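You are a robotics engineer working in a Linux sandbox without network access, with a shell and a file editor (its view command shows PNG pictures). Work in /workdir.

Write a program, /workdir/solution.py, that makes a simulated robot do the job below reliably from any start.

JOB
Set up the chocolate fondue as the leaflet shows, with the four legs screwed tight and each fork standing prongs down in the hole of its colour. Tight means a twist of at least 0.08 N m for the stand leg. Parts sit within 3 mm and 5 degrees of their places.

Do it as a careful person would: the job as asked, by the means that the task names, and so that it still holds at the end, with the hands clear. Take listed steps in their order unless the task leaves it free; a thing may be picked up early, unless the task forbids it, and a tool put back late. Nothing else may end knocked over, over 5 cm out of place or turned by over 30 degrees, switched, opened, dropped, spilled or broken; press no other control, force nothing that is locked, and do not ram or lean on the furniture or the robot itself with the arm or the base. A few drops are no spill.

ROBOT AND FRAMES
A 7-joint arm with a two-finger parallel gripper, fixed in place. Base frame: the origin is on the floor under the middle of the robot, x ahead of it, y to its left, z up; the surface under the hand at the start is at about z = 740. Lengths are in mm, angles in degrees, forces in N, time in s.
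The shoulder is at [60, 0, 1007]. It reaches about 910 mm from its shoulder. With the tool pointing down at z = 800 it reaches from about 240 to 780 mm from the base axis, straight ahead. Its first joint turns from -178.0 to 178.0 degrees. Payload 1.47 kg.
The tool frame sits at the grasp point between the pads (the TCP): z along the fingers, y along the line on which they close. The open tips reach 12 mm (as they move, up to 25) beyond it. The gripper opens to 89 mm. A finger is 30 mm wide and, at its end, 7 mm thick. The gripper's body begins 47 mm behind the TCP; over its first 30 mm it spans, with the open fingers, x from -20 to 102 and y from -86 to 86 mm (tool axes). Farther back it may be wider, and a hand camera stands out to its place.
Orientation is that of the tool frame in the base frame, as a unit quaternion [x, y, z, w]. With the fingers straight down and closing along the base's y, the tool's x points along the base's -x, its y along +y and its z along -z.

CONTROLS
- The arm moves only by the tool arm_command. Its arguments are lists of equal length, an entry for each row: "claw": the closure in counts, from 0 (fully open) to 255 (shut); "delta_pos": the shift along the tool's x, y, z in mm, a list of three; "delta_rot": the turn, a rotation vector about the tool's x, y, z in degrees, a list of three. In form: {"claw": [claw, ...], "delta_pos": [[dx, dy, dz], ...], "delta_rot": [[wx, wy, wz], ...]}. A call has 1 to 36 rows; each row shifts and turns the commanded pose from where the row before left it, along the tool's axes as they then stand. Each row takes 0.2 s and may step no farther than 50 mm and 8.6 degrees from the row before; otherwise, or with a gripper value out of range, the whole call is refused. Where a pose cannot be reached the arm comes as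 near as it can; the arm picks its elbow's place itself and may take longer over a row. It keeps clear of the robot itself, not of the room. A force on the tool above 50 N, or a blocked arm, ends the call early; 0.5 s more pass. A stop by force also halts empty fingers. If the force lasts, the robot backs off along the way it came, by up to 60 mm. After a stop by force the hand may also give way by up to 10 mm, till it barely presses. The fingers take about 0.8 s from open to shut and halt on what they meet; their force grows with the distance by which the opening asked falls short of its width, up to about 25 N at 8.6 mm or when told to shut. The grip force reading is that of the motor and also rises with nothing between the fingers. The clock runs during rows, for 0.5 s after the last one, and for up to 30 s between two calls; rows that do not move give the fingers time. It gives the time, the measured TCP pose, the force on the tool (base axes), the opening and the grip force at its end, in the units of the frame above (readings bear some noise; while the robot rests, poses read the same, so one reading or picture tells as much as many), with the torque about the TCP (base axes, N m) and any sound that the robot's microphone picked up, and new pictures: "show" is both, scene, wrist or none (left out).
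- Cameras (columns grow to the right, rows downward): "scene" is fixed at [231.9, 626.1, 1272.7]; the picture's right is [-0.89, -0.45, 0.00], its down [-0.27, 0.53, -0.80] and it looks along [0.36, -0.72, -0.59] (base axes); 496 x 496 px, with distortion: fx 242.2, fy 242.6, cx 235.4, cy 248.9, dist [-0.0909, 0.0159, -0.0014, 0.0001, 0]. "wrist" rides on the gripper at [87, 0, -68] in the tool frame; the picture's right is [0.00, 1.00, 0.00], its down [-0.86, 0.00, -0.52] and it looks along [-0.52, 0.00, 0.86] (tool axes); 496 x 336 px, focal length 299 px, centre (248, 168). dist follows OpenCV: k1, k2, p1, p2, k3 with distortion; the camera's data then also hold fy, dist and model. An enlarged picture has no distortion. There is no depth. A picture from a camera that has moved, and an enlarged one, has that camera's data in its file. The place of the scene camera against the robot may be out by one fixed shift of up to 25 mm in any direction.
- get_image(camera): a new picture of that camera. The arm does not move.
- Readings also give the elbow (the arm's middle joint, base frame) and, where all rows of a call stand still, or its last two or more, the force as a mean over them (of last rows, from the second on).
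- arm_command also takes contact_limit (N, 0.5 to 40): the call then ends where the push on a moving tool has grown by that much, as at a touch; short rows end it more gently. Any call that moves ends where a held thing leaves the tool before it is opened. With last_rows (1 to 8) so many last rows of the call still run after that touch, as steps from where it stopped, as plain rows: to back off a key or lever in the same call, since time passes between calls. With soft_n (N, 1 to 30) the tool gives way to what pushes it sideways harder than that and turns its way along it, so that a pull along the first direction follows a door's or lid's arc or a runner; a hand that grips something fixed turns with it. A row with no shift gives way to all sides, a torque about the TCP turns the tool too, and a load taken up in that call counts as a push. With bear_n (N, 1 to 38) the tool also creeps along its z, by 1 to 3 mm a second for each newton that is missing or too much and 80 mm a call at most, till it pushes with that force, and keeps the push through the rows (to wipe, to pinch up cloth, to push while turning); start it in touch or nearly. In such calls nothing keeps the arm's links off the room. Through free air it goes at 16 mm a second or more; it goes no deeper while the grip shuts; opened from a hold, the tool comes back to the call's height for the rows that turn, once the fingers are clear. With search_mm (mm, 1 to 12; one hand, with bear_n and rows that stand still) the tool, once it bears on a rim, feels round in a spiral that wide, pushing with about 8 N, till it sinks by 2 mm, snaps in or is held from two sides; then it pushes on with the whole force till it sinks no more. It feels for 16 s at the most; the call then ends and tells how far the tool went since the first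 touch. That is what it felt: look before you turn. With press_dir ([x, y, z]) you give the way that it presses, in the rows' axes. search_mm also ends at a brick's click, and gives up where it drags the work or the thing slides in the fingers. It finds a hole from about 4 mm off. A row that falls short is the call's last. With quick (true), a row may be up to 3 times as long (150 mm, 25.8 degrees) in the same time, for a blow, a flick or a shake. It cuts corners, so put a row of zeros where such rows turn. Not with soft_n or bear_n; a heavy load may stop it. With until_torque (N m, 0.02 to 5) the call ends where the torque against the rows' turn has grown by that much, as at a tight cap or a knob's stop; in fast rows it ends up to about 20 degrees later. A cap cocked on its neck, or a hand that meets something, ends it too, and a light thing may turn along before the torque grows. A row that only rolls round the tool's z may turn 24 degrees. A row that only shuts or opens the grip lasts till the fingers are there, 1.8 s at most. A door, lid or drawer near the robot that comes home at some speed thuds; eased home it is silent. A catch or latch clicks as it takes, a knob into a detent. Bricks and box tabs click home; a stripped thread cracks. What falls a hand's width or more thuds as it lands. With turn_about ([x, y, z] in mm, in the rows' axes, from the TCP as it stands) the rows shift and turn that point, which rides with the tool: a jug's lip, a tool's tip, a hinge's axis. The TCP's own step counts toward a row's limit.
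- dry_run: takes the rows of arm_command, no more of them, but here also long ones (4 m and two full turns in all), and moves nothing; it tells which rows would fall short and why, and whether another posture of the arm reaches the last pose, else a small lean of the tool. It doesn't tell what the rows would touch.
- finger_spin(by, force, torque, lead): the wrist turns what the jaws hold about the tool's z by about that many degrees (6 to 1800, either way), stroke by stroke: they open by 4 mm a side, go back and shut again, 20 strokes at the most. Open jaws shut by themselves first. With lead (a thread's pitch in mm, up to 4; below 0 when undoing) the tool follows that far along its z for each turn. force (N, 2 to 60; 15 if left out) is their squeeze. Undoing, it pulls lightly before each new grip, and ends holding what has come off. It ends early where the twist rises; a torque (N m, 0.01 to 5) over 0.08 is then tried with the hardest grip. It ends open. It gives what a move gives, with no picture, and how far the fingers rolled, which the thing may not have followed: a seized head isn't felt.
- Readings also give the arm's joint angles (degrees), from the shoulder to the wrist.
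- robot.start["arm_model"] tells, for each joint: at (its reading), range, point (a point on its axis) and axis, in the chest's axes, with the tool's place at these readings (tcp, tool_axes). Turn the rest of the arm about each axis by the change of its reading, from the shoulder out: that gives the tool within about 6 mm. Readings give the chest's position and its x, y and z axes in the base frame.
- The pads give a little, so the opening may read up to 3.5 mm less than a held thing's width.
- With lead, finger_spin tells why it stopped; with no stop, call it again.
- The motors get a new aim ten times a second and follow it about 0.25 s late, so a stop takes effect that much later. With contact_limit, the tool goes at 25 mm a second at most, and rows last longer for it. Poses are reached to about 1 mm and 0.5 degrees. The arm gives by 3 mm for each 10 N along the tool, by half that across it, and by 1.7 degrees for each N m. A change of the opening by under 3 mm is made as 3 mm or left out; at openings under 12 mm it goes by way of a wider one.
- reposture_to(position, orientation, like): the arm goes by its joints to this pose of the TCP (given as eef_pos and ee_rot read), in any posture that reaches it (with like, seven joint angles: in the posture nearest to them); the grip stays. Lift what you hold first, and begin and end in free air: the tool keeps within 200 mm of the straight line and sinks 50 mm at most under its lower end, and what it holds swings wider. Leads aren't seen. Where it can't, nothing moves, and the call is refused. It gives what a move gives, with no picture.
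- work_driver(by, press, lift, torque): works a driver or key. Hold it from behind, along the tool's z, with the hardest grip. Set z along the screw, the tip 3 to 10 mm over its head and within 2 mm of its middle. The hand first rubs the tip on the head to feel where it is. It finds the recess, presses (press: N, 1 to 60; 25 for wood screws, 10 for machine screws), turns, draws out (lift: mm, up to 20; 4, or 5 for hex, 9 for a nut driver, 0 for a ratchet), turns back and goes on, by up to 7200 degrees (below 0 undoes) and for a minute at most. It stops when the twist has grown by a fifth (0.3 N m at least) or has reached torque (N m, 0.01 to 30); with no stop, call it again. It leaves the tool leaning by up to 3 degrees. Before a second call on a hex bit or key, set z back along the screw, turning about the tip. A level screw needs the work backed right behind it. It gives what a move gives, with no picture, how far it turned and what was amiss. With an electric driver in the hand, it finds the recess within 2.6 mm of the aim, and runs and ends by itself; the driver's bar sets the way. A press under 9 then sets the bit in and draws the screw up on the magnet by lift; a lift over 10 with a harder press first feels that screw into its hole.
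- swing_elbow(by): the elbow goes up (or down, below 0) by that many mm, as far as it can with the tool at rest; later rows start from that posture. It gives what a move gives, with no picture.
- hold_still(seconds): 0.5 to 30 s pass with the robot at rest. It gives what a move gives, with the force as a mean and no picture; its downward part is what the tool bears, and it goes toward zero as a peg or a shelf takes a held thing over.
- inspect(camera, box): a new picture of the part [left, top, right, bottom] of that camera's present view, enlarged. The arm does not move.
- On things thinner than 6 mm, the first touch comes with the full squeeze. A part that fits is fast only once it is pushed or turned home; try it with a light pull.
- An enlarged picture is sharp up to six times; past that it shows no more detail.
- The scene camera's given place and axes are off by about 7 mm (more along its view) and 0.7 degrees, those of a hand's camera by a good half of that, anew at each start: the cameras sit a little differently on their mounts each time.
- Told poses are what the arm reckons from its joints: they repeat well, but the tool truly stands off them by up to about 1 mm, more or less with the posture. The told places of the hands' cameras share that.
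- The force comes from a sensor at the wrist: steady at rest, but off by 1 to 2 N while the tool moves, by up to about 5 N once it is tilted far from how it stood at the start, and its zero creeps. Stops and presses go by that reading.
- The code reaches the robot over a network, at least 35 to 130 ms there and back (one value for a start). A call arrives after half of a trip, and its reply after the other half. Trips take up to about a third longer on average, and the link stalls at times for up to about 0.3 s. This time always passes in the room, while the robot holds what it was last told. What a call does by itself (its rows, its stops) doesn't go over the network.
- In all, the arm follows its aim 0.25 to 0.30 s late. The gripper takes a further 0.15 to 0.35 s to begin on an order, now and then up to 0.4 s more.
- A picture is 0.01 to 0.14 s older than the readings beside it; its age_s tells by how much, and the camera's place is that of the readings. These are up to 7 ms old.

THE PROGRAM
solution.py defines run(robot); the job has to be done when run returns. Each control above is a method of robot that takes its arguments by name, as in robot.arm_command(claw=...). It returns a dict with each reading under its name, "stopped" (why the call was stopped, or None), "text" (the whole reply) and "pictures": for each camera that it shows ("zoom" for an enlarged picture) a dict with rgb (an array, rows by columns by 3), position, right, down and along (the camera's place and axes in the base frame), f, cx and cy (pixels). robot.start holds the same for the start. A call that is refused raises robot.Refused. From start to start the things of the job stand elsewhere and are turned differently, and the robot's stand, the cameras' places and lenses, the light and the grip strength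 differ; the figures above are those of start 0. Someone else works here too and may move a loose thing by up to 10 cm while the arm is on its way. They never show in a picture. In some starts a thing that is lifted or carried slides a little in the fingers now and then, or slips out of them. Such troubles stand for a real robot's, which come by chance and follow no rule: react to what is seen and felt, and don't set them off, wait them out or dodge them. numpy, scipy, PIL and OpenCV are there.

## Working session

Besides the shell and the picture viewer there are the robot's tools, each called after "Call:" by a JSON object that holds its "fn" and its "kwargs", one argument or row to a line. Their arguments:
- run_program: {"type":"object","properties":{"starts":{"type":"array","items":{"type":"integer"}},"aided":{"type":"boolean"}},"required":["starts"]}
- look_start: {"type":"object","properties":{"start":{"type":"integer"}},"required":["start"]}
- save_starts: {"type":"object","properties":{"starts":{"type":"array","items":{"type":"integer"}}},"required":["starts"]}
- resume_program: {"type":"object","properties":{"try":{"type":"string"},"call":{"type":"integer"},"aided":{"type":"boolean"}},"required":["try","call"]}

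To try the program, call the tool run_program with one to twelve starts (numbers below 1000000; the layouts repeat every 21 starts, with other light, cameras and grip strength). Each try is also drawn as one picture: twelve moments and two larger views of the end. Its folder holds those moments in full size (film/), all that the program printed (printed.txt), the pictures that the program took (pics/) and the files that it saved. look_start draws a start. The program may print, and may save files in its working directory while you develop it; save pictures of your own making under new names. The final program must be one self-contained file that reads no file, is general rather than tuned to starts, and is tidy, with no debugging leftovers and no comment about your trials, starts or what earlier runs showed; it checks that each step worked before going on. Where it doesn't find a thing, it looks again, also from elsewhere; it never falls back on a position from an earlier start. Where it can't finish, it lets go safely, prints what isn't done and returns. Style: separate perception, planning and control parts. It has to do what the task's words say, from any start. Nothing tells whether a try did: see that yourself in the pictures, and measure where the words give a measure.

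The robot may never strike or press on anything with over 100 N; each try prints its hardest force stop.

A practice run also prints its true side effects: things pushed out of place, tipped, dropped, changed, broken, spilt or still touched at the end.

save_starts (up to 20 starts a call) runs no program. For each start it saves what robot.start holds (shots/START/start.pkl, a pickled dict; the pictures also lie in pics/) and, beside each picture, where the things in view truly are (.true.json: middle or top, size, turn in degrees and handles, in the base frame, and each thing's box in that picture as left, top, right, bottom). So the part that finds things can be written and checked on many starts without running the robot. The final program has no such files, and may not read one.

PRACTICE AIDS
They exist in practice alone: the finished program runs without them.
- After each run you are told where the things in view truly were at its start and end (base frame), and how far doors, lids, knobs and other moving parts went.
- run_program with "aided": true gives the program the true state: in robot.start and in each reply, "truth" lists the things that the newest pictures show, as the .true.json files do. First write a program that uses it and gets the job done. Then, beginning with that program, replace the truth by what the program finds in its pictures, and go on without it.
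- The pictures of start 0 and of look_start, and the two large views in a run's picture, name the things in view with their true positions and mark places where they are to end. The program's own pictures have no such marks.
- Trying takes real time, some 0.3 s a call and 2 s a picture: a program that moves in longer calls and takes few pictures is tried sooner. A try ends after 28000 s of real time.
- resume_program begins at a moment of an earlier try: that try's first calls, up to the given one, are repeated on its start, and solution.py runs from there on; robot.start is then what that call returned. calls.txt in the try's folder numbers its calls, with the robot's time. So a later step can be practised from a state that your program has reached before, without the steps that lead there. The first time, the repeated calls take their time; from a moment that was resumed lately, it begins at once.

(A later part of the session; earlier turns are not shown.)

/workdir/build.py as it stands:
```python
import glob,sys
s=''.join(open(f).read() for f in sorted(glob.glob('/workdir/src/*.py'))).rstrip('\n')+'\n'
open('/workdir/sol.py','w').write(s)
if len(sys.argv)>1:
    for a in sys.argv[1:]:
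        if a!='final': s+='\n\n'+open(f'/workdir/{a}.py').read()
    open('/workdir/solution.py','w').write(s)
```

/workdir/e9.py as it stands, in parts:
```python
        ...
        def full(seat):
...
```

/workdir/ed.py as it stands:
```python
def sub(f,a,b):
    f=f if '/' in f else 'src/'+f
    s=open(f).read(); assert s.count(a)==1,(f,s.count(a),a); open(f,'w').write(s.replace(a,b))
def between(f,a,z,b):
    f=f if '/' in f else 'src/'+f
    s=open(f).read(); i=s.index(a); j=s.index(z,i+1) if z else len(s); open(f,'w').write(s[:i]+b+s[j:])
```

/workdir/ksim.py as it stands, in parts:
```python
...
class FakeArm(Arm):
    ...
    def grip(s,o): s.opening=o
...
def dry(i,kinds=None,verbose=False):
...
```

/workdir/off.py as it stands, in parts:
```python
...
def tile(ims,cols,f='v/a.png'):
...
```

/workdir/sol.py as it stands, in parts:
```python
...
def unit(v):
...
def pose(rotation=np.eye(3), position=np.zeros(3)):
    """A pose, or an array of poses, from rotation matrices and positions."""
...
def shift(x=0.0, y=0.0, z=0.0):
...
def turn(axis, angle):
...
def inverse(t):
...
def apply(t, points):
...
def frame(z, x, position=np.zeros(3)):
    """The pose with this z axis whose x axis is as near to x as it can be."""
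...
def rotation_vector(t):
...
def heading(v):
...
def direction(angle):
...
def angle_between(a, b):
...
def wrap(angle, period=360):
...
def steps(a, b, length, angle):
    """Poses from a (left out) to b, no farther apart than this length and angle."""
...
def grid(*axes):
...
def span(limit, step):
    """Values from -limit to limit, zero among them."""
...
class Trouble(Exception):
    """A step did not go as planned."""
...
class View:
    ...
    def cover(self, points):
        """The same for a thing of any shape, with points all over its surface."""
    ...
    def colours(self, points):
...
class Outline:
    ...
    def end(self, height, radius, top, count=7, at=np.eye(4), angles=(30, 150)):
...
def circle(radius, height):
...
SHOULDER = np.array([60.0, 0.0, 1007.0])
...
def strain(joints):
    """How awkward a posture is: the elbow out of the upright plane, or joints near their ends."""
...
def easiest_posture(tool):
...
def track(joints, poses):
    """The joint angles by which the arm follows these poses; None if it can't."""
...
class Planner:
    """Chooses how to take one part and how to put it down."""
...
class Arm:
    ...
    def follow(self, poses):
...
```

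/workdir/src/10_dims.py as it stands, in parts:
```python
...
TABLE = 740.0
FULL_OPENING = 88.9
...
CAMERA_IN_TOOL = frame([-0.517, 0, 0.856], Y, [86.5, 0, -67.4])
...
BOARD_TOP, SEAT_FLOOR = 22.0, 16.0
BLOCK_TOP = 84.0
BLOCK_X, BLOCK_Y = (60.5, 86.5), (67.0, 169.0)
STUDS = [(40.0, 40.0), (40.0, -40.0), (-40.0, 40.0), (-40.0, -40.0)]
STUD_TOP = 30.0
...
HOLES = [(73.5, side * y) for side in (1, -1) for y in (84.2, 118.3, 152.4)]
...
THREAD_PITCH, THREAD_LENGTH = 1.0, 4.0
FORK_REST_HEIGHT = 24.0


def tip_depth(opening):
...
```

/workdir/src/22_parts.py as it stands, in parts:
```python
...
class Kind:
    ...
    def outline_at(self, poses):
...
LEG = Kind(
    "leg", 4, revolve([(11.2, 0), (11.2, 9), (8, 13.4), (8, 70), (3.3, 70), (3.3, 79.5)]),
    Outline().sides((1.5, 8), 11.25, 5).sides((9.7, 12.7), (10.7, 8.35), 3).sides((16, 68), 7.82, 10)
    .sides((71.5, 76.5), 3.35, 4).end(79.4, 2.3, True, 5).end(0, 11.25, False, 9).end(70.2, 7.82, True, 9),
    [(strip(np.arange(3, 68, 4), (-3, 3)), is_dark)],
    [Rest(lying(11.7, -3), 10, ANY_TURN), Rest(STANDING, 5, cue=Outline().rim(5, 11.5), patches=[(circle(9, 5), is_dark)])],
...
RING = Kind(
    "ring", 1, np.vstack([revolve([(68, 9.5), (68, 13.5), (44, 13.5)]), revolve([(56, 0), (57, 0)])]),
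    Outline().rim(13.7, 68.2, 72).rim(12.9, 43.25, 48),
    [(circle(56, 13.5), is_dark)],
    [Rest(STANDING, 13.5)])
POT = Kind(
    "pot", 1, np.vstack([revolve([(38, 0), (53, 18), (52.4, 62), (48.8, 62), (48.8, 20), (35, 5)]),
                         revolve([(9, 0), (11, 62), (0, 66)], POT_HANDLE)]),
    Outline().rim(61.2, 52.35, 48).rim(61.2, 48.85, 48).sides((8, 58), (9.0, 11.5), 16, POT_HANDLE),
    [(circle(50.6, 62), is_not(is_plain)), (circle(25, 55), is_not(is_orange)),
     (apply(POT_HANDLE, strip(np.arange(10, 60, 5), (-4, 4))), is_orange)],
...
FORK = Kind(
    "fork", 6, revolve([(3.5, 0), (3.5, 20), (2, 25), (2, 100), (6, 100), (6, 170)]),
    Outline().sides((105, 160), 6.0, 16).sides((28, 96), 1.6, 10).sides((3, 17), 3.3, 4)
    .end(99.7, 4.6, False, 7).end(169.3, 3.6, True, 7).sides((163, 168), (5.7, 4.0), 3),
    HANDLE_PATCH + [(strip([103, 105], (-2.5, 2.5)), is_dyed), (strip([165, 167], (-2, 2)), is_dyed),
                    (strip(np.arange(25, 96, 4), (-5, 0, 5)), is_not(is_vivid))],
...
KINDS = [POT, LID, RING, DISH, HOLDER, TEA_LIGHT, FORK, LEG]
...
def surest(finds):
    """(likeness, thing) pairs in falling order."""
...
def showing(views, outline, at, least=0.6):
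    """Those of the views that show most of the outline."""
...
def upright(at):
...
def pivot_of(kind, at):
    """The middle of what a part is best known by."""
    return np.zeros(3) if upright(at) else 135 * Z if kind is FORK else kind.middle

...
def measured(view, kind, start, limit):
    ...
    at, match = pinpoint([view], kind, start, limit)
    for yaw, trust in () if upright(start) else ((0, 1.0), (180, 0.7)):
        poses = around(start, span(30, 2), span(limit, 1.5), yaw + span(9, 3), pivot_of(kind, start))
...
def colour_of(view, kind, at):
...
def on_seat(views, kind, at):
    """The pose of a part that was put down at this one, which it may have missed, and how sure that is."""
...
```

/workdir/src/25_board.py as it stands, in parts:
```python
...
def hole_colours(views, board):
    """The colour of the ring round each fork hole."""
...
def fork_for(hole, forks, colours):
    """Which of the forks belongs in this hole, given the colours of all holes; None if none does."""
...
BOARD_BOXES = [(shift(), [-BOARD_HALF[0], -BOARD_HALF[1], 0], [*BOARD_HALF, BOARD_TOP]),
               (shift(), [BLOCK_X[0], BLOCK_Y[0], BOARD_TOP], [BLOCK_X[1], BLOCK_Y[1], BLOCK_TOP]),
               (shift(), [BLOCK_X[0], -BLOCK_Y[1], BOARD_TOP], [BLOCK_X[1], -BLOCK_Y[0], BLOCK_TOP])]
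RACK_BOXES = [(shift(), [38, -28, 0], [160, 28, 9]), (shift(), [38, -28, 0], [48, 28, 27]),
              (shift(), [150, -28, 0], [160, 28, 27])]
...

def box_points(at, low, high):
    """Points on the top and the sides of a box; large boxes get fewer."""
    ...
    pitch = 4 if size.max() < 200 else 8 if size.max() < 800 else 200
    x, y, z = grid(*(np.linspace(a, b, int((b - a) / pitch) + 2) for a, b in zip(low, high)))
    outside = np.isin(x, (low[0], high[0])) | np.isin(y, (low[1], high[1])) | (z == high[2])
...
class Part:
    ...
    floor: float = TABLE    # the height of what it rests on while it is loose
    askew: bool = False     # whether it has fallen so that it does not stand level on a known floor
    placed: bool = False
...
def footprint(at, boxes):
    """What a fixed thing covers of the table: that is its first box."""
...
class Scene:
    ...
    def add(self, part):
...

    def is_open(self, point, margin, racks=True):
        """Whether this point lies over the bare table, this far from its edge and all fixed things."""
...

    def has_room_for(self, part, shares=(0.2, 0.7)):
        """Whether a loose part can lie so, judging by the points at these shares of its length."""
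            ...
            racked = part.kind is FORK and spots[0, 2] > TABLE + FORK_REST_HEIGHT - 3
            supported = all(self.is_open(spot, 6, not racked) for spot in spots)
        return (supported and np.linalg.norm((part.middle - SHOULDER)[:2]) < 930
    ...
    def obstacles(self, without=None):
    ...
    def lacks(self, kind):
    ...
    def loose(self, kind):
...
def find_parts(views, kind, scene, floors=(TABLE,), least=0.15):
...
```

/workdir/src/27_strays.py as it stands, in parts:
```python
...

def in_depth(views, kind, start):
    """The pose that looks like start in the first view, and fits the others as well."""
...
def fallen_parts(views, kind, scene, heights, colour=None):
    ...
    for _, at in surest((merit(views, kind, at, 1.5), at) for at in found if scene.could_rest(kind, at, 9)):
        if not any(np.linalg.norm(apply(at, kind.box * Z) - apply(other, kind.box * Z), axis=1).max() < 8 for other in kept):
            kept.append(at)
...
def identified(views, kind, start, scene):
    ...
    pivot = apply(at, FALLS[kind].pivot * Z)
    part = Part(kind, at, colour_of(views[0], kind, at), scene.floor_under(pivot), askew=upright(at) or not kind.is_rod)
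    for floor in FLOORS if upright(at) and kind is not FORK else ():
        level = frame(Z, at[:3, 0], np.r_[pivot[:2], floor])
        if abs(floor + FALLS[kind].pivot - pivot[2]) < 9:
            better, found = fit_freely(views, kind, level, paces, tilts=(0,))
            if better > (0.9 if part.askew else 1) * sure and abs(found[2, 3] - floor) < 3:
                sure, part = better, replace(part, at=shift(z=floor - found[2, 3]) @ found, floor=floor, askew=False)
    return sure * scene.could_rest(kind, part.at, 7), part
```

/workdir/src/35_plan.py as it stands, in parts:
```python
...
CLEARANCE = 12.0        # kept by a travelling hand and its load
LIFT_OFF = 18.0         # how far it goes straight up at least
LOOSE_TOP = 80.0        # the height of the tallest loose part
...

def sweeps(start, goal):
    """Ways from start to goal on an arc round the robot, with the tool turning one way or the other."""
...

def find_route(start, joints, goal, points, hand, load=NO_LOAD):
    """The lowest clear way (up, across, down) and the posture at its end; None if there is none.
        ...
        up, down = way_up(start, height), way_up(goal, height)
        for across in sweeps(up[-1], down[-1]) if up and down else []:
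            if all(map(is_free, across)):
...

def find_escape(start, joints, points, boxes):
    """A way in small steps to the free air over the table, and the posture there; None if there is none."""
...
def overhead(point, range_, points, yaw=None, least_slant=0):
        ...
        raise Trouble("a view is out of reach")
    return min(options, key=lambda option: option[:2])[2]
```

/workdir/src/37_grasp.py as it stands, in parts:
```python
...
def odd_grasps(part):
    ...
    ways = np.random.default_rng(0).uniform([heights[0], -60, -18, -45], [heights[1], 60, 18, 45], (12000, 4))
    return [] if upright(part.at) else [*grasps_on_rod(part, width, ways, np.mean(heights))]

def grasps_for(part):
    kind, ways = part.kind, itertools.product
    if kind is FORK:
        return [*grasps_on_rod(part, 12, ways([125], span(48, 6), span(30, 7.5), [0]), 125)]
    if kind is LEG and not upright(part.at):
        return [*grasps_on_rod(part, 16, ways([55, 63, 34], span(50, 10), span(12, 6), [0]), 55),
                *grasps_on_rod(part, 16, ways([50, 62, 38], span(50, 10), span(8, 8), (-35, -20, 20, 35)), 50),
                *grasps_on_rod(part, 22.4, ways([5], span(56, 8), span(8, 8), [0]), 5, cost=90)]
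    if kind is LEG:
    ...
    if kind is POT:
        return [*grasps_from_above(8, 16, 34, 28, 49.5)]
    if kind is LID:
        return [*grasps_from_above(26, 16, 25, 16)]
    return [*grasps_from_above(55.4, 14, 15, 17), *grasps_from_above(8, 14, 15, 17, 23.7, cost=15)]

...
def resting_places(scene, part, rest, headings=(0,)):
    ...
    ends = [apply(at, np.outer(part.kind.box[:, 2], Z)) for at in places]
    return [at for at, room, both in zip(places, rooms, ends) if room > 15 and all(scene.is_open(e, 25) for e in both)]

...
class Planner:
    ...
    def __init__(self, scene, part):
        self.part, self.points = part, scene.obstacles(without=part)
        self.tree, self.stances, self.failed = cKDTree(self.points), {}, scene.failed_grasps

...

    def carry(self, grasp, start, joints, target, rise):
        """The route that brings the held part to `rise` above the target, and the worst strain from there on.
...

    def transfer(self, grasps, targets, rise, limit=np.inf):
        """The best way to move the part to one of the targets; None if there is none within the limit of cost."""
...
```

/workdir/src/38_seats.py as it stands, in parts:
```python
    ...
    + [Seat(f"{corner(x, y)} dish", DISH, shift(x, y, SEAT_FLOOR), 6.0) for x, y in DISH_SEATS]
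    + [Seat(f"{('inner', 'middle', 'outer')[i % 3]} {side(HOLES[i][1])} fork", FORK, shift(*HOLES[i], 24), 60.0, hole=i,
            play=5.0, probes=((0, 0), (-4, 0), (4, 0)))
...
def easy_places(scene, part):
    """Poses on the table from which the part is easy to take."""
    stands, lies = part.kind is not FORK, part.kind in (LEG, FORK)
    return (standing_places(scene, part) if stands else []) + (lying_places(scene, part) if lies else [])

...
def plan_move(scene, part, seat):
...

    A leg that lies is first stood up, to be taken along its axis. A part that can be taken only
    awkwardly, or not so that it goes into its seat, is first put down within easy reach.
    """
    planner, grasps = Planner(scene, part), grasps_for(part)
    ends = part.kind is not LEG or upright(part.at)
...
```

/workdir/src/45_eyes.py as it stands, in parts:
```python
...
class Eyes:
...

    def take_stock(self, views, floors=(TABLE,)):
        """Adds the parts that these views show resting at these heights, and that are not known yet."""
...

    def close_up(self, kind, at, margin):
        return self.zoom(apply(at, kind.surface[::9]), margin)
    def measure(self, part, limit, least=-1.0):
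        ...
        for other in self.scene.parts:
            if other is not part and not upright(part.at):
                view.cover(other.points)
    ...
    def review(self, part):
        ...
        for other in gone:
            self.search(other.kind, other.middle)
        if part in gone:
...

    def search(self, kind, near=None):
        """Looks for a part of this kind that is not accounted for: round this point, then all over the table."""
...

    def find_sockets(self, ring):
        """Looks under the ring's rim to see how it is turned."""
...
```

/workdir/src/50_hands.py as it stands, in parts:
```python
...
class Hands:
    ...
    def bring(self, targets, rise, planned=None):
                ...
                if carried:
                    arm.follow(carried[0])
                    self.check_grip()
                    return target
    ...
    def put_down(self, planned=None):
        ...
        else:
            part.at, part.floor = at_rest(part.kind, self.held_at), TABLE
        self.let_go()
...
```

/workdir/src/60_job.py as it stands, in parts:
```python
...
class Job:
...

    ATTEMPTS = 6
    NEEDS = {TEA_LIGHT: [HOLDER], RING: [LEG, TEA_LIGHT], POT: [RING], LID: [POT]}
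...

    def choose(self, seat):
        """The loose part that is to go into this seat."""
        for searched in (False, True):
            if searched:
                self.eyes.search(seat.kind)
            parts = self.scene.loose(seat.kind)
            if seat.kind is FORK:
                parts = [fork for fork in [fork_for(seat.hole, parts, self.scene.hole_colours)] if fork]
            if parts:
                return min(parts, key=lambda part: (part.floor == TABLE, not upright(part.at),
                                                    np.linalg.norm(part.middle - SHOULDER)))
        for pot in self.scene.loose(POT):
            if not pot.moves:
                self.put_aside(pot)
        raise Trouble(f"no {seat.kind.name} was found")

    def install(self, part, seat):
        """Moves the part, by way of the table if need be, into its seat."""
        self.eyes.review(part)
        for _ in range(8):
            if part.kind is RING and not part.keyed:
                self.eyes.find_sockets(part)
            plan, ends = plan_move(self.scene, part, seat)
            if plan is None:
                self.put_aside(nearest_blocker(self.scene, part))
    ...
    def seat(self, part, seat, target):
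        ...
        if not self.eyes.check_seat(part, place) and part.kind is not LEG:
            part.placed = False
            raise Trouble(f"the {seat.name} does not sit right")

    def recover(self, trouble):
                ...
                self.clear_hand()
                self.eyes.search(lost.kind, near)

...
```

```bash
cd /workdir && python3 - <<'E'
from ed import *
# ---- strays
sub('27_strays.py','askew=upright(at) or not kind.is_rod)','askew=not kind.is_rod)')
sub('27_strays.py','''    for floor in FLOORS if upright(at) and kind is not FORK else ():
        level = frame(Z, at[:3, 0], np.r_[pivot[:2], floor])
        if abs(floor + FALLS[kind].pivot - pivot[2]) < 9:
            better, found = fit_freely(views, kind, level, paces, tilts=(0,))
            if better > (0.9 if part.askew else 1) * sure and abs(found[2, 3] - floor) < 3:
                sure, part = better, replace(part, at=shift(z=floor - found[2, 3]) @ found, floor=floor, askew=False)
''','''    for floor in FLOORS if upright(at) and kind is not FORK else ():
        if abs(floor + FALLS[kind].pivot - pivot[2]) < 9:
            better, level = fit_freely(views, kind, frame(Z, at[:3, 0], np.r_[pivot[:2], floor]), paces, tilts=(0,))
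            if better > 0.92 * sure and abs(level[2, 3] - floor) < 3:
                sure, part = max(sure, better), Part(kind, shift(z=floor - level[2, 3]) @ level, part.colour, floor,
                                                     askew=floor > TABLE and kind is not LEG)
''')
open('src/27_strays.py','a').write('''

def leads(views, kind, scene, colour, aimed):
    """Poses at which a missing part may lie, the likeliest first.

    Aimed views all look at one place, the first from straight above; others look down side by side.
    """
    def fitting(finds):
        return [(sure, at) for sure, at in surest(finds) if sure > 0.15
                and (colour is None or has_tint(colour)(colour_of(showing(views, kind.outline_at(at), at, 0.3)[0], kind, at)))]

    usual = fitting((sure, part.at) for sure, part in find_parts(views[:1] if aimed else views, kind, scene, FLOORS[::2]))
    yield from (at for sure, at in usual[:2] if sure > 0.4)
    others = [on_seat(views, FORK, scene.board @ shift(x, y, FORK_FOOT))[::-1] for x, y in HOLES if kind is FORK]
    for view in views[:1] if aimed else views:
        nearest = sorted(views, key=lambda other: np.linalg.norm(other.eye - view.eye))[:4 if aimed else 3]
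        others += fallen_parts(nearest, kind, scene, (15, 45, 80, 120, 155) if aimed else (15, 45), colour)
    yield from (at for _, at in fitting(usual + others))
''')
sub('10_dims.py','FORK_REST_HEIGHT = 24.0\n','FORK_REST_HEIGHT = 24.0\nFORK_FOOT = 24.0        # the height of the bottom of the fork holes\n')
sub('38_seats.py','shift(*HOLES[i], 24)','shift(*HOLES[i], FORK_FOOT)')
sub('22_parts.py','for yaw, trust in () if upright(start) else ((0, 1.0), (180, 0.7)):','for yaw, trust in ((0, 1.0), (180, 0.7)) if kind.is_rod and not upright(start) else ():')
sub('22_parts.py','    return np.zeros(3) if upright(at) else 135 * Z if kind is FORK else kind.middle','    return np.zeros(3) if upright(at) else 135 * Z if kind is FORK else kind.middle')
sub('25_board.py','''[BLOCK_X[1], -BLOCK_Y[0], BLOCK_TOP])]
''','''[BLOCK_X[1], -BLOCK_Y[0], BLOCK_TOP]),
               *((shift(x, y), [-2.5, -2.5, BOARD_TOP], [2.5, 2.5, STUD_TOP]) for x, y in STUDS)]
''')
between('25_board.py','def box_points','    x, y, z = grid(*(np.lin','''def box_points(at, low, high, pitch=None):
    """Points on the top and the sides of a box; large boxes get fewer."""
    size = np.subtract(high, low)
    pitch = pitch or (4 if size.max() < 200 else 8 if size.max() < 800 else 200)
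''')
between('25_board.py','    def is_open(self','    def has_room_for','''    def is_open(self, points, margin, racks=True):
        """Whether these points lie over the bare table, this far from its edge and all fixed things."""
        result = True
        for back, (low, high) in [footprint(self.board, BOARD_BOXES)] + self.footprints + (self.racks if racks else []):
            local = apply(back, points)[..., :2]
            result &= ~np.all((local > low - margin) & (local < high + margin), axis=-1)
        return result

''')
sub('25_board.py','supported = all(self.is_open(spot, 6, not racked) for spot in spots)','supported = self.is_open(spots, 6, not racked).all()')
sub('37_grasp.py','all(scene.is_open(e, 25) for e in both)]','scene.is_open(both, 25).all()]')

# ---- routes
between('35_plan.py','def sweeps(','def find_route','''class Sweep:
    """A way from one pose to another on an arc round the robot, on which the tool turns one way or the other."""

    def __init__(self, start, goal, way):
        quaternion = Rotation.from_matrix((goal @ inverse(start))[:3, :3]).as_quat()
        twist = wrap(2 * np.degrees(np.arctan2(quaternion[2], quaternion[3])))
        self.start, self.swing = start, rotation_vector(turn(Z, -twist) @ goal @ inverse(start))
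        self.a, self.b = start[:3, 3] - SHOULDER, goal[:3, 3] - SHOULDER
        self.arc = wrap(heading(self.b) - heading(self.a))
        self.yaw = sorted((twist - 360, twist, twist + 360), key=lambda angle: abs(angle - self.arc))[way]
        self.angle = np.hypot(self.yaw, np.linalg.norm(self.swing))

    def positions(self, shares):
        a, b = self.a, self.b
        radius = np.interp(shares, [0, 1], [np.hypot(*a[:2]), np.hypot(*b[:2])])
        return SHOULDER + radius[:, None] * direction(heading(a) + shares * self.arc) + np.outer(a[2] + shares * (b[2] - a[2]), Z)

    def rotations(self, shares):
        return (turn(Z, shares * self.yaw) @ turn(unit(self.swing), shares * np.linalg.norm(self.swing)) @ self.start)[:, :3, :3]

    def rows(self):
        length = np.linalg.norm(self.b - self.a) * (1 + abs(self.arc) / 800)
        shares = np.linspace(0, 1, int(max(length / ROW_LENGTH, self.angle / ROW_ANGLE)) + 2)[1:]
        return list(pose(self.rotations(shares), self.positions(shares)))


''')
sub('35_plan.py','for across in sweeps(up[-1], down[-1]) if up and down else []:','for across in (Sweep(up[-1], down[-1], way).rows() for way in (0, 1) if up and down):')
sub('35_plan.py','''LIFT_OFF = 18.0 ''','''ROW_LENGTH, ROW_ANGLE = 30.0, 7.0       # how far it travels and turns in one row
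LIFT_OFF = 18.0 ''')
sub('35_plan.py','def find_escape(','''class Terrain:
    """Maps of the table: how high a travelling thing has to stay, and how much open table there is round each spot."""

    CELL, CORNER, SHAPE = 5.0, np.array([-400.0, -1000.0]), (300, 400)

    def __init__(self, scene, points):
        points = np.vstack([points, ROBOT_BASE])
        top = np.full(self.SHAPE, TABLE, np.float32)
        np.maximum.at(top, self.cells(points), points[:, 2])
        self.height = cv2.dilate(top, cv2.getStructuringElement(cv2.MORPH_ELLIPSE, (7, 7))) + CLEARANCE
        spots = np.column_stack(grid(*map(np.arange, self.SHAPE), [0])) * self.CELL + np.r_[self.CORNER, TABLE]
        in_reach = np.abs(np.linalg.norm((spots - SHOULDER)[:, :2], axis=1) - 520) < 260
        is_open = (scene.is_open(spots, 0) & in_reach).reshape(self.SHAPE) & (top == TABLE)
        self.room = self.CELL * cv2.distanceTransform(is_open.astype(np.uint8), cv2.DIST_L2, 3)

    def cells(self, points):
        index = np.clip(((points[..., :2] - self.CORNER) / self.CELL + 0.5).astype(int), 0, np.subtract(self.SHAPE, 1))
        return index[..., 0], index[..., 1]


def low_routes(terrain, start, goal, hand, load):
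    """Ways from start to goal that hug the table; first those on which a fall of the load would do least harm.

    hand and load are points in the tool frame.
    """
    def durations(positions, turned):
        return np.maximum(np.linalg.norm(np.diff(positions, axis=0), axis=1) / ROW_LENGTH, np.diff(turned) * sweep.angle / ROW_ANGLE)

    shares, found = np.linspace(0, 1, 48), []
    for way in (0, 1):
        sweep, options = Sweep(start, goal, way), []
        for first, last in ((0, 1), (0, 0.6), (0.4, 1)):
            turned = np.clip((shares - first) / (last - first), 0, 1)
            body = np.vstack([load, hand]) @ np.swapaxes(sweep.rotations(turned), 1, 2)
            for bulge in np.column_stack(grid(span(180, 60), span(180, 60), [0])):
                path = sweep.positions(shares) * [1, 1, 0] + np.outer(4 * shares * (1 - shares), bulge)
                cells = terrain.cells(body + path[:, None])
                needed = np.maximum((terrain.height[cells] - body[..., 2]).max(1), np.where(shares == 1, goal[2, 3], 0))
                needed[0] = max(needed[0], start[2, 3] + LIFT_OFF)
                times = np.r_[0, np.cumsum(durations(path, turned))]
                path[:, 2] = np.max(needed - ROW_LENGTH * np.maximum(np.abs(times[:, None] - times) - 0.5, 0), axis=1)
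                fall = path[:, 2] + body[:, :len(load), 2].mean(1) - TABLE
                crowding = np.clip(1 - terrain.room[cells][:, :len(load)] / (15 + 0.3 * fall[:, None]), 0, 1).mean(1)
                harm = 1 + fall / 50 + 4 * np.minimum(2 * crowding, 1)
                risk = harm[1:] @ durations(path, turned) + (harm[[0, -1]] @ (path[[0, -1], 2] - [start[2, 3], goal[2, 3]])) / 20
                options.append((risk, sweep, path, turned, np.r_[0, np.cumsum(durations(path, turned))]))
        found += sorted(options, key=lambda option: option[0])[:12]
    for _, sweep, path, turned, times in sorted(found, key=lambda option: option[0]):
        ticks = np.linspace(0, times[-1], int(times[-1]) + 2)
        yield list(pose(sweep.rotations(np.interp(ticks, times, turned)), np.column_stack([np.interp(ticks, times, p) for p in path.T])))


def find_escape(''')
sub('35_plan.py','''    return min(options, key=lambda option: option[:2])[2]
''','''    return min(options, key=lambda option: option[:2])[2]


def all_round(point, range_, points):
    """Up to four easy poses from which the camera looks at a point from different sides, the first from above."""
    def sight(tool):
        return tool[:3, :3] @ CAMERA_IN_TOOL[:3, 2]

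    chosen = [overhead(point, range_, points)]
    for slant, offset in itertools.product((22, 36, 50), (90, -90, 0, 180, 45, -45)):
        tool = looking_at(point, range_, bearing_of(point) + offset, slant, -offset)
        if len(chosen) < 4 and all(angle_between(sight(tool), sight(other)) > 18 for other in chosen):
            joints = easiest_posture(tool)
            if joints is not None and strain(joints) < 110 and gap(points, tool, hand_boxes(FULL_OPENING), 25) >= 25:
                chosen.append(tool)
    return chosen
''')

# ---- grasps
between('37_grasp.py','    kind, ways = part.kind, itertools.product','    if kind is LEG and not','''    kind, ways = part.kind, itertools.product
    leans = LEANS + (45, -45, 55, -55) * (not upright(part.at))
    if kind is FORK and upright(part.at):
        return [*grasps_from_above(12, 12, 140, 26)]
    if kind is FORK:
        return [*grasps_on_rod(part, 12, ways([125], span(48, 6), span(30, 7.5), [0]), 125)]
''')
sub('37_grasp.py','grasps_from_above(8, 16, 34, 28, 49.5)','grasps_from_above(8, 16, 34, 28, 49.5, leans)')
sub('37_grasp.py','grasps_from_above(26, 16, 25, 16)','grasps_from_above(26, 16, 25, 16, leans=leans)')
sub('37_grasp.py','[*grasps_from_above(55.4, 14, 15, 17), *grasps_from_above(8, 14, 15, 17, 23.7, cost=15)]','[*grasps_from_above(55.4, 14, 15, 17, leans=leans), *grasps_from_above(8, 14, 15, 17, 23.7, leans, 15)]')
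sub('37_grasp.py','    return [] if upright(part.at) else [*grasps_on_rod(part, width, ways, np.mean(heights))]','    return [*grasps_on_rod(part, width, ways, np.mean(heights))] if part.kind.is_rod and not upright(part.at) else []')
sub('37_grasp.py','        self.part, self.points = part, scene.obstacles(without=part)\n','        self.scene, self.part, self.points = scene, part, scene.obstacles(without=part)\n')
between('37_grasp.py','    def carry(self','    def transfer(','''    def strain_below(self, joints, tool, rise):
        """The worst strain as the arm goes down by rise to this pose and then away; infinite if it can't."""
        path = track(joints, steps(shift(z=rise + 0.1) @ tool, tool, 20, 7) + steps(tool, backed(tool, APPROACH), 20, 7))
        return strain(np.array(path)).max() if path and all(arm_is_clear(self.points[::7], q) for q in path) else np.inf

    def carry(self, grasp, start, joints, target, rise):
        """The route that brings the held part to `rise` above the target, and the worst strain from there on.

        None if there is no route, or if the arm can't go on down and away from its end.
        """
        tool = target @ grasp.hold
        route = find_route(start, joints, shift(z=rise) @ tool, self.points, hand_boxes(grasp.width),
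                           load_boxes(self.part.kind, grasp.hold))
        worst = self.strain_below(route[1], tool, rise) if route else np.inf
        return (route[0], worst) if worst < np.inf else None

    def carry_low(self, grasp, start, joints, target, rise, limit):
        """A route to the same end that hugs the table; None if there is none within this limit of strain."""
        kind, hand, goal = self.part.kind, hand_boxes(grasp.width), shift(z=rise) @ target @ grasp.hold
        hull = np.vstack([box_points(np.eye(4), *box, 22) for box in hand])
        load = apply(inverse(grasp.hold), kind.surface[::len(kind.surface) // 150])
        for across in low_routes(Terrain(self.scene, self.points), start, goal, hull, load):
            up, down = steps(start, across[0], 20, 7), steps(across[-1], goal, 20, 7)
            route = up + across + across[-1:] + down + [goal]
            path = track(joints, route)
            if (path and all(gap(self.points, tool, hand, 2) > 0.5 for tool in up + down)
                    and all(gap(self.points, tool, hand, 7) >= 7 for tool in across)
                    and all(arm_is_clear(self.points[::7], q) for q in path[::-2])
                    and self.strain_below(path[-1], target @ grasp.hold, rise) < limit):
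                return route
        return None

''')
sub('50_hands.py','                    arm.follow(carried[0])\n','                    low = planner.carry_low(self.grasp, arm.tool, arm.joints, target, rise, carried[1] + 20)\n                    arm.follow(low or carried[0])\n')
sub('50_hands.py','part.at, part.floor = at_rest(part.kind, self.held_at), TABLE','part.at, part.floor, part.askew = at_rest(part.kind, self.held_at), TABLE, False')
sub('38_seats.py','''    A leg that lies is first stood up, to be taken along its axis. A part that can be taken only
    awkwardly, or not so that it goes into its seat, is first put down within easy reach.
    """
''','''    A leg that lies is first stood up, to be taken along its axis. A part that lies askew, or can be
    taken only awkwardly or not so that it goes into its seat, is first put down within easy reach.
    """
    if part.askew:
        return plan_aside(scene, part), False
''')
sub('38_seats.py','    stands, lies = part.kind is not FORK, part.kind in (LEG, FORK)\n','    stands, lies = part.kind is not FORK, part.kind.is_rod\n')

# ---- eyes
between('45_eyes.py','    def take_stock(','    def close_up','''    def take_stock(self, views):
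        """Adds the parts that these views show resting on the table, and that are not known yet."""
        scene = self.scene
        for kind in KINDS:
            for view, part in itertools.product(views, scene.parts):
                view.cover(part.points)
            for sureness, part in find_parts(views, kind, scene)[:kind.count + 4]:
                if (scene.lacks(kind) and scene.has_room_for(part)
                        and (sureness > kind.sure or self.confirm(part, 0.2) and scene.has_room_for(part))):
                    scene.add(part)

''')
sub('45_eyes.py','            if other is not part and not upright(part.at):','            if other is not part and kind.is_rod and not upright(part.at):')
sub('45_eyes.py','self.search(other.kind, other.middle)','self.search(other.kind, other.middle, other.colour)')
between('45_eyes.py','    def search(','    def find_sockets','''    def from_all_round(self, point, range_, take):
        """The views that `take` gives from different sides of a point."""
        views = []
        for tool in all_round(point, range_, self.obstacles()):
            with suppress(Trouble):
                self.go(tool)
                self.arm.grip(FULL_OPENING)
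                views.append(take())
        if not views:
            raise Trouble("a view is out of reach")
        return views

    def without_known(self, views, kind):
        """The views, with the known parts of this kind left out; forks are told apart by their colours."""
        for view, part in itertools.product(views, self.scene.parts):
            if part.kind is kind and kind is not FORK:
                view.cover(part.points)
        return views

    def examine(self, kind, at):
        """The likeness of a part that may lie near this pose in any way, and that part."""
        try:
            views = self.from_all_round(apply(at, kind.middle), self.HIGH - 30, lambda: self.close_up(kind, at, 18))
        except Trouble:
            return 0.0, None
        return identified(self.without_known(views, kind), kind, at, self.scene)

    def search(self, kind, near=None, colour=None):
        """Looks for a part that is not accounted for, round this point and then all over the table; whether it was found."""
        scene, tried = self.scene, []
        colour = colour if kind is FORK else None
        for offset in [None] * (near is not None) + [(0, 0), (100, 70), (-50, -70)]:
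            aimed, finds = offset is None, []
            views = (self.from_all_round(np.r_[near[:2], TABLE + 30], self.HIGH, self.view) if aimed
                     else self.sweep(scene.board, offset))
            for at in leads(self.without_known(views, kind), kind, scene, colour, aimed):
                if not any(lie_alike(kind, at, other) for other in tried):
                    tried.append(at)
                    finds.append(self.examine(kind, at))
                    if finds[-1][0] > 0.5 or len(finds) == 4:
                        break
            for sureness, part in surest(finds):
                if sureness > 0.3 and (colour is None or has_tint(colour)(part.colour)):
                    scene.parts.append(part)
                    return True
        return False

''')
sub('27_strays.py','        if not any(np.linalg.norm(apply(at, kind.box * Z) - apply(other, kind.box * Z), axis=1).max() < 8 for other in kept):','        if not any(lie_alike(kind, at, other) for other in kept):')
sub('27_strays.py','def in_depth(','''def lie_alike(kind, a, b):
    """Whether a part's axis lies about the same at both poses."""
    return np.linalg.norm(apply(a, kind.box * Z) - apply(b, kind.box * Z), axis=1).max() < 8


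def in_depth(''')

# ---- job
between('60_job.py','    def choose(','    def install','''    def choose(self, seat):
        """The loose part that is to go into this seat."""
        scene = self.scene
        for searched in (False, True):
            if searched:
                self.eyes.search(seat.kind, colour=None if seat.hole is None else scene.hole_colours[seat.hole])
            parts = scene.loose(seat.kind)
            if seat.kind is FORK:
                parts = [fork for fork in [fork_for(seat.hole, parts, scene.hole_colours)] if fork]
            if parts:
                return min(parts, key=lambda part: (part.floor == TABLE and not part.askew, not upright(part.at),
                                                    np.linalg.norm(part.middle - SHOULDER)))
        for pot in scene.loose(POT):
            if not pot.moves:
                self.put_aside(pot)
        raise Trouble(f"no {seat.kind.name} was found")

''')
sub('60_job.py','''        self.eyes.review(part)
        for _ in range(8):
            if part.kind is RING and not part.keyed:''','''        self.eyes.review(part)
        if part.kind is FORK and sits(FORK, part.at, seat.place(self.scene)):
            part.placed = True
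            return None
        for _ in range(8):
            if part.kind is RING and not (part.keyed or part.askew):''')
sub('60_job.py','self.eyes.search(lost.kind, near)','self.eyes.search(lost.kind, near, lost.colour)')
sub('60_job.py','''            part.placed = False
''','''            part.placed, part.askew = False, not part.kind.is_rod
''')
sub('60_job.py','ATTEMPTS = 6','ATTEMPTS = 8')
E
python3 build.py; cat ksim.py | head -60
```

```text
# kinematic dry run of the whole job on surveyed layouts
from t11 import *
import sol, traceback
class FakeArm(Arm):
    def __init__(s):
        s.tool=Pilot.HOME; s.joints=easiest_posture(s.tool); s.opening=FULL_OPENING; s.n=0; s.rep=0; s.stopped=None
    def rows(s,poses,**o):
        p=track(s.joints,steps(s.tool,poses[0],20,7)+poses[1:])
        if p is None: raise Trouble('untrackable')
        s.tool=poses[-1]; s.joints=p[-1]; s.n+=len(poses); return True
    def grip(s,o): s.opening=o
    def reposture(s,t,like): s.tool=t; s.joints=like; s.rep+=1; return True
class FakeEyes:
    def locate(s,p,l): return True
def dry(i,kinds=None,verbose=False):
    S=scene_of(i); arm=FakeArm(); pilot=Pilot(arm); eyes=FakeEyes(); eyes.scene=S; line=''; t0=time.process_time()
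    order=[0,4,2,3,5,1]; forks=sorted(S.loose(FORK),key=lambda p:apply(inverse(S.board),p.middle)[1])
    for seat in SEATS:
        c=S.loose(seat.kind)
        if seat.kind is FORK: c=[f for f,h in zip(forks,order) if h==seat.hole]
        if not c:
            S.parts.append(Part(seat.kind,seat.targets(S)[0],placed=True)); line+=' ?'; continue
        part=min(c,key=lambda p:np.linalg.norm(p.middle-SHOULDER)); line+=' '+(seat.kind.name[-3:] if seat.kind is not FORK else 'F%d'%seat.hole)
        try:
            if seat.kind is RING and (kinds is None or RING in kinds):
                L=low_views(S,part); line+='(%d)'%len(L)
                for t in L[:2]: pilot.go(t,S.obstacles())
            while kinds is None or seat.kind in kinds:
                plan,ends=plan_move(S,part,seat); g=plan.grasp; line+=':%d'%plan.cost+'w'*(seat.kind is DISH and g.width<20)
                if verbose: print(seat.name,desc(plan,part),plan.posture.round())
                pilot.go(overhead(0.8*part.middle+0.2*S.board[:3,3],400,S.obstacles()),S.obstacles()); arm.grip(g.opening); pilot.go(backed(g.entry(part.at),APPROACH),S.obstacles(),plan.posture); arm.line(g.entry(part.at)); arm.grip(g.width)
                h=Hands(arm,pilot,eyes); h.part,h.grasp=part,g; r=arm.rep
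                part.at=arm.tool@inverse(g.hold); t=h.bring(seat.targets(S) if ends else easy_places(S,part),seat.rise if ends else TABLE_RISE,plan.target); line+='R'*(arm.rep>r); arm.line(t@g.hold)
                if verbose: print('   ',arm.joints.round(),apply(inverse(S.board),arm.tool[:3,3]),S.board[:3,:3].T@arm.tool[:3,2])
                arm.grip(g.width+RELEASE); arm.line(backed(arm.tool,APPROACH)); part.at=t
                if ends: pilot.go(overhead(S.board[:3,3],370,S.obstacles()),S.obstacles()); break
                part.moves+=not (part.kind is LEG and upright(t))
                if not upright(t): part.at=shift(*t[:2,3])@turn(Z,heading(t[:3,2]))@part.kind.rests[part.kind is FORK].pose
                if part.moves>3: raise Trouble('loop')
        except Trouble as e:
            line+='[%s]'%str(e)[-18:].upper(); arm.__init__()
            if verbose: traceback.print_exc()
        part.at=seat.targets(S)[0]@shift(z=-seat.drop); part.placed=True
    print(i,line,'rep',arm.rep,'rows',arm.n,'cpu %d'%(time.process_time()-t0),flush=True)
if __name__=='__main__':
    ks=[KN[k] for k in os.environ['K'].split(',')] if 'K' in os.environ else None
    for i in map(int,sys.argv[1:]): dry(i,ks,'V' in os.environ)
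```

```bash
cd /workdir && python3 - <<'E'
from ed import *
sub('27_strays.py','askew=floor > TABLE and kind is not LEG)','askew=floor > TABLE and kind is RING)')
sub('25_board.py','# whether it has fallen so that it does not stand level on a known floor','# whether it lies so that it has to be set on the table before it can go in')
E
python3 build.py; cat > t44.py <<'E'
import ksim; from ksim import *
ims=[]; STAT=[]
_cl=Planner.carry_low
def cl(s,grasp,start,joints,target,rise,limit):
    t0=time.process_time(); r=_cl(s,grasp,start,joints,target,rise,limit); dt=time.process_time()-t0; old=s.carry(grasp,start,joints,target,rise)[0]; k=s.part.kind; T=Terrain(s.scene,s.points)
    def st(R):
        P=np.array([apply(t@inverse(grasp.hold),k.surface[::9]) for t in R]); low=P[...,2].min(1)-TABLE; return len(R),low.mean(),((T.room[T.cells(P)]<5).mean(1)>.1).sum(),P.mean(1)
    a=st(old); b=st(r) if r else a; STAT.append((k.name,r is not None,dt,*a[:3],*b[:3]))
    if k is not LEG or len(ims)%24<3:
        im=np.dstack([np.clip((T.height-TABLE-12)*2+(T.room==0)*40,0,255)]*3).astype(np.uint8); im=cv2.resize(im,None,fx=1.2,fy=1.2)
        for P,c in ((a[3],(0,0,255)),(b[3],(0,255,0))):
            for p in P: cv2.circle(im,tuple(int(x) for x in ((p[:2]-T.CORNER)/5*1.2)[::-1]),1+int((p[2]-TABLE)/60),c,1)
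        im=im[80:330,95:385][::-1,::-1].copy(); cv2.putText(im,k.name[-6:],(2,12),0,.45,(0,255,255)); ims.append(im)
    return r
Planner.carry_low=cl
for i in map(int,sys.argv[1:]): dry(i)
for k in KINDS:
    R=np.array([s[1:] for s in STAT if s[0]==k.name],float); print(k.name[-6:],len(R),'ok %.2f cpu %.1f | old rows %.0f low %.0f haz %.1f | new rows %.0f low %.0f haz %.1f'%tuple(R.mean(0)))
tile(ims[:20],5)
E
python3 t44.py 0 3 7
```

```text
0  leg:58:1 leg:45:3 leg:88:97:0 leg:113:97:2 der:30 ght:29 ing(6):8 pot:22 lid:15 ish:20w ish:18w ish:4 ? F0:72 F3:76 F4:78 F5:79 ? F2:75 rep 13 rows 1906 cpu 89
3  leg:77:2 leg:63:2 leg:42:1 leg:92:56:2 der:34 ght:32 ing(6):10 pot:13 lid:9 ish:19w ish:20w ish:84 ? F0:73 F3:99 F4:75 F5:94 F1:131 F2:80 rep 15 rows 1820 cpu 66
7  leg:47:2 leg:101:2 leg:44:1 leg:94:59:3 der:31 ght:31 ing(7):7 pot:16 lid:4 ish:18w ish:17w ish:6 ish:18 F0:70 F3:92 F4:81 F5:98 F1:121 F2:77 rep 17 rows 1899 cpu 80
pot 3 ok 1.00 cpu 0.6 | old rows 27 low 121 haz 15.0 | new rows 21 low 72 haz 12.3
lid 3 ok 1.00 cpu 0.6 | old rows 23 low 153 haz 10.0 | new rows 17 low 123 haz 10.0
ring 3 ok 1.00 cpu 0.6 | old rows 26 low 120 haz 13.0 | new rows 20 low 72 haz 13.3
dish 10 ok 1.00 cpu 0.5 | old rows 29 low 111 haz 18.0 | new rows 22 low 42 haz 10.6
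holder 3 ok 1.00 cpu 0.6 | old rows 24 low 104 haz 13.7 | new rows 17 low 69 haz 12.7
 light 3 ok 1.00 cpu 0.6 | old rows 23 low 107 haz 11.7 | new rows 17 low 67 haz 10.0
fork 17 ok 1.00 cpu 0.6 | old rows 38 low 177 haz 37.7 | new rows 27 low 67 haz 23.4
leg 28 ok 1.00 cpu 0.6 | old rows 30 low 64 haz 8.6 | new rows 25 low 23 haz 6.2
```

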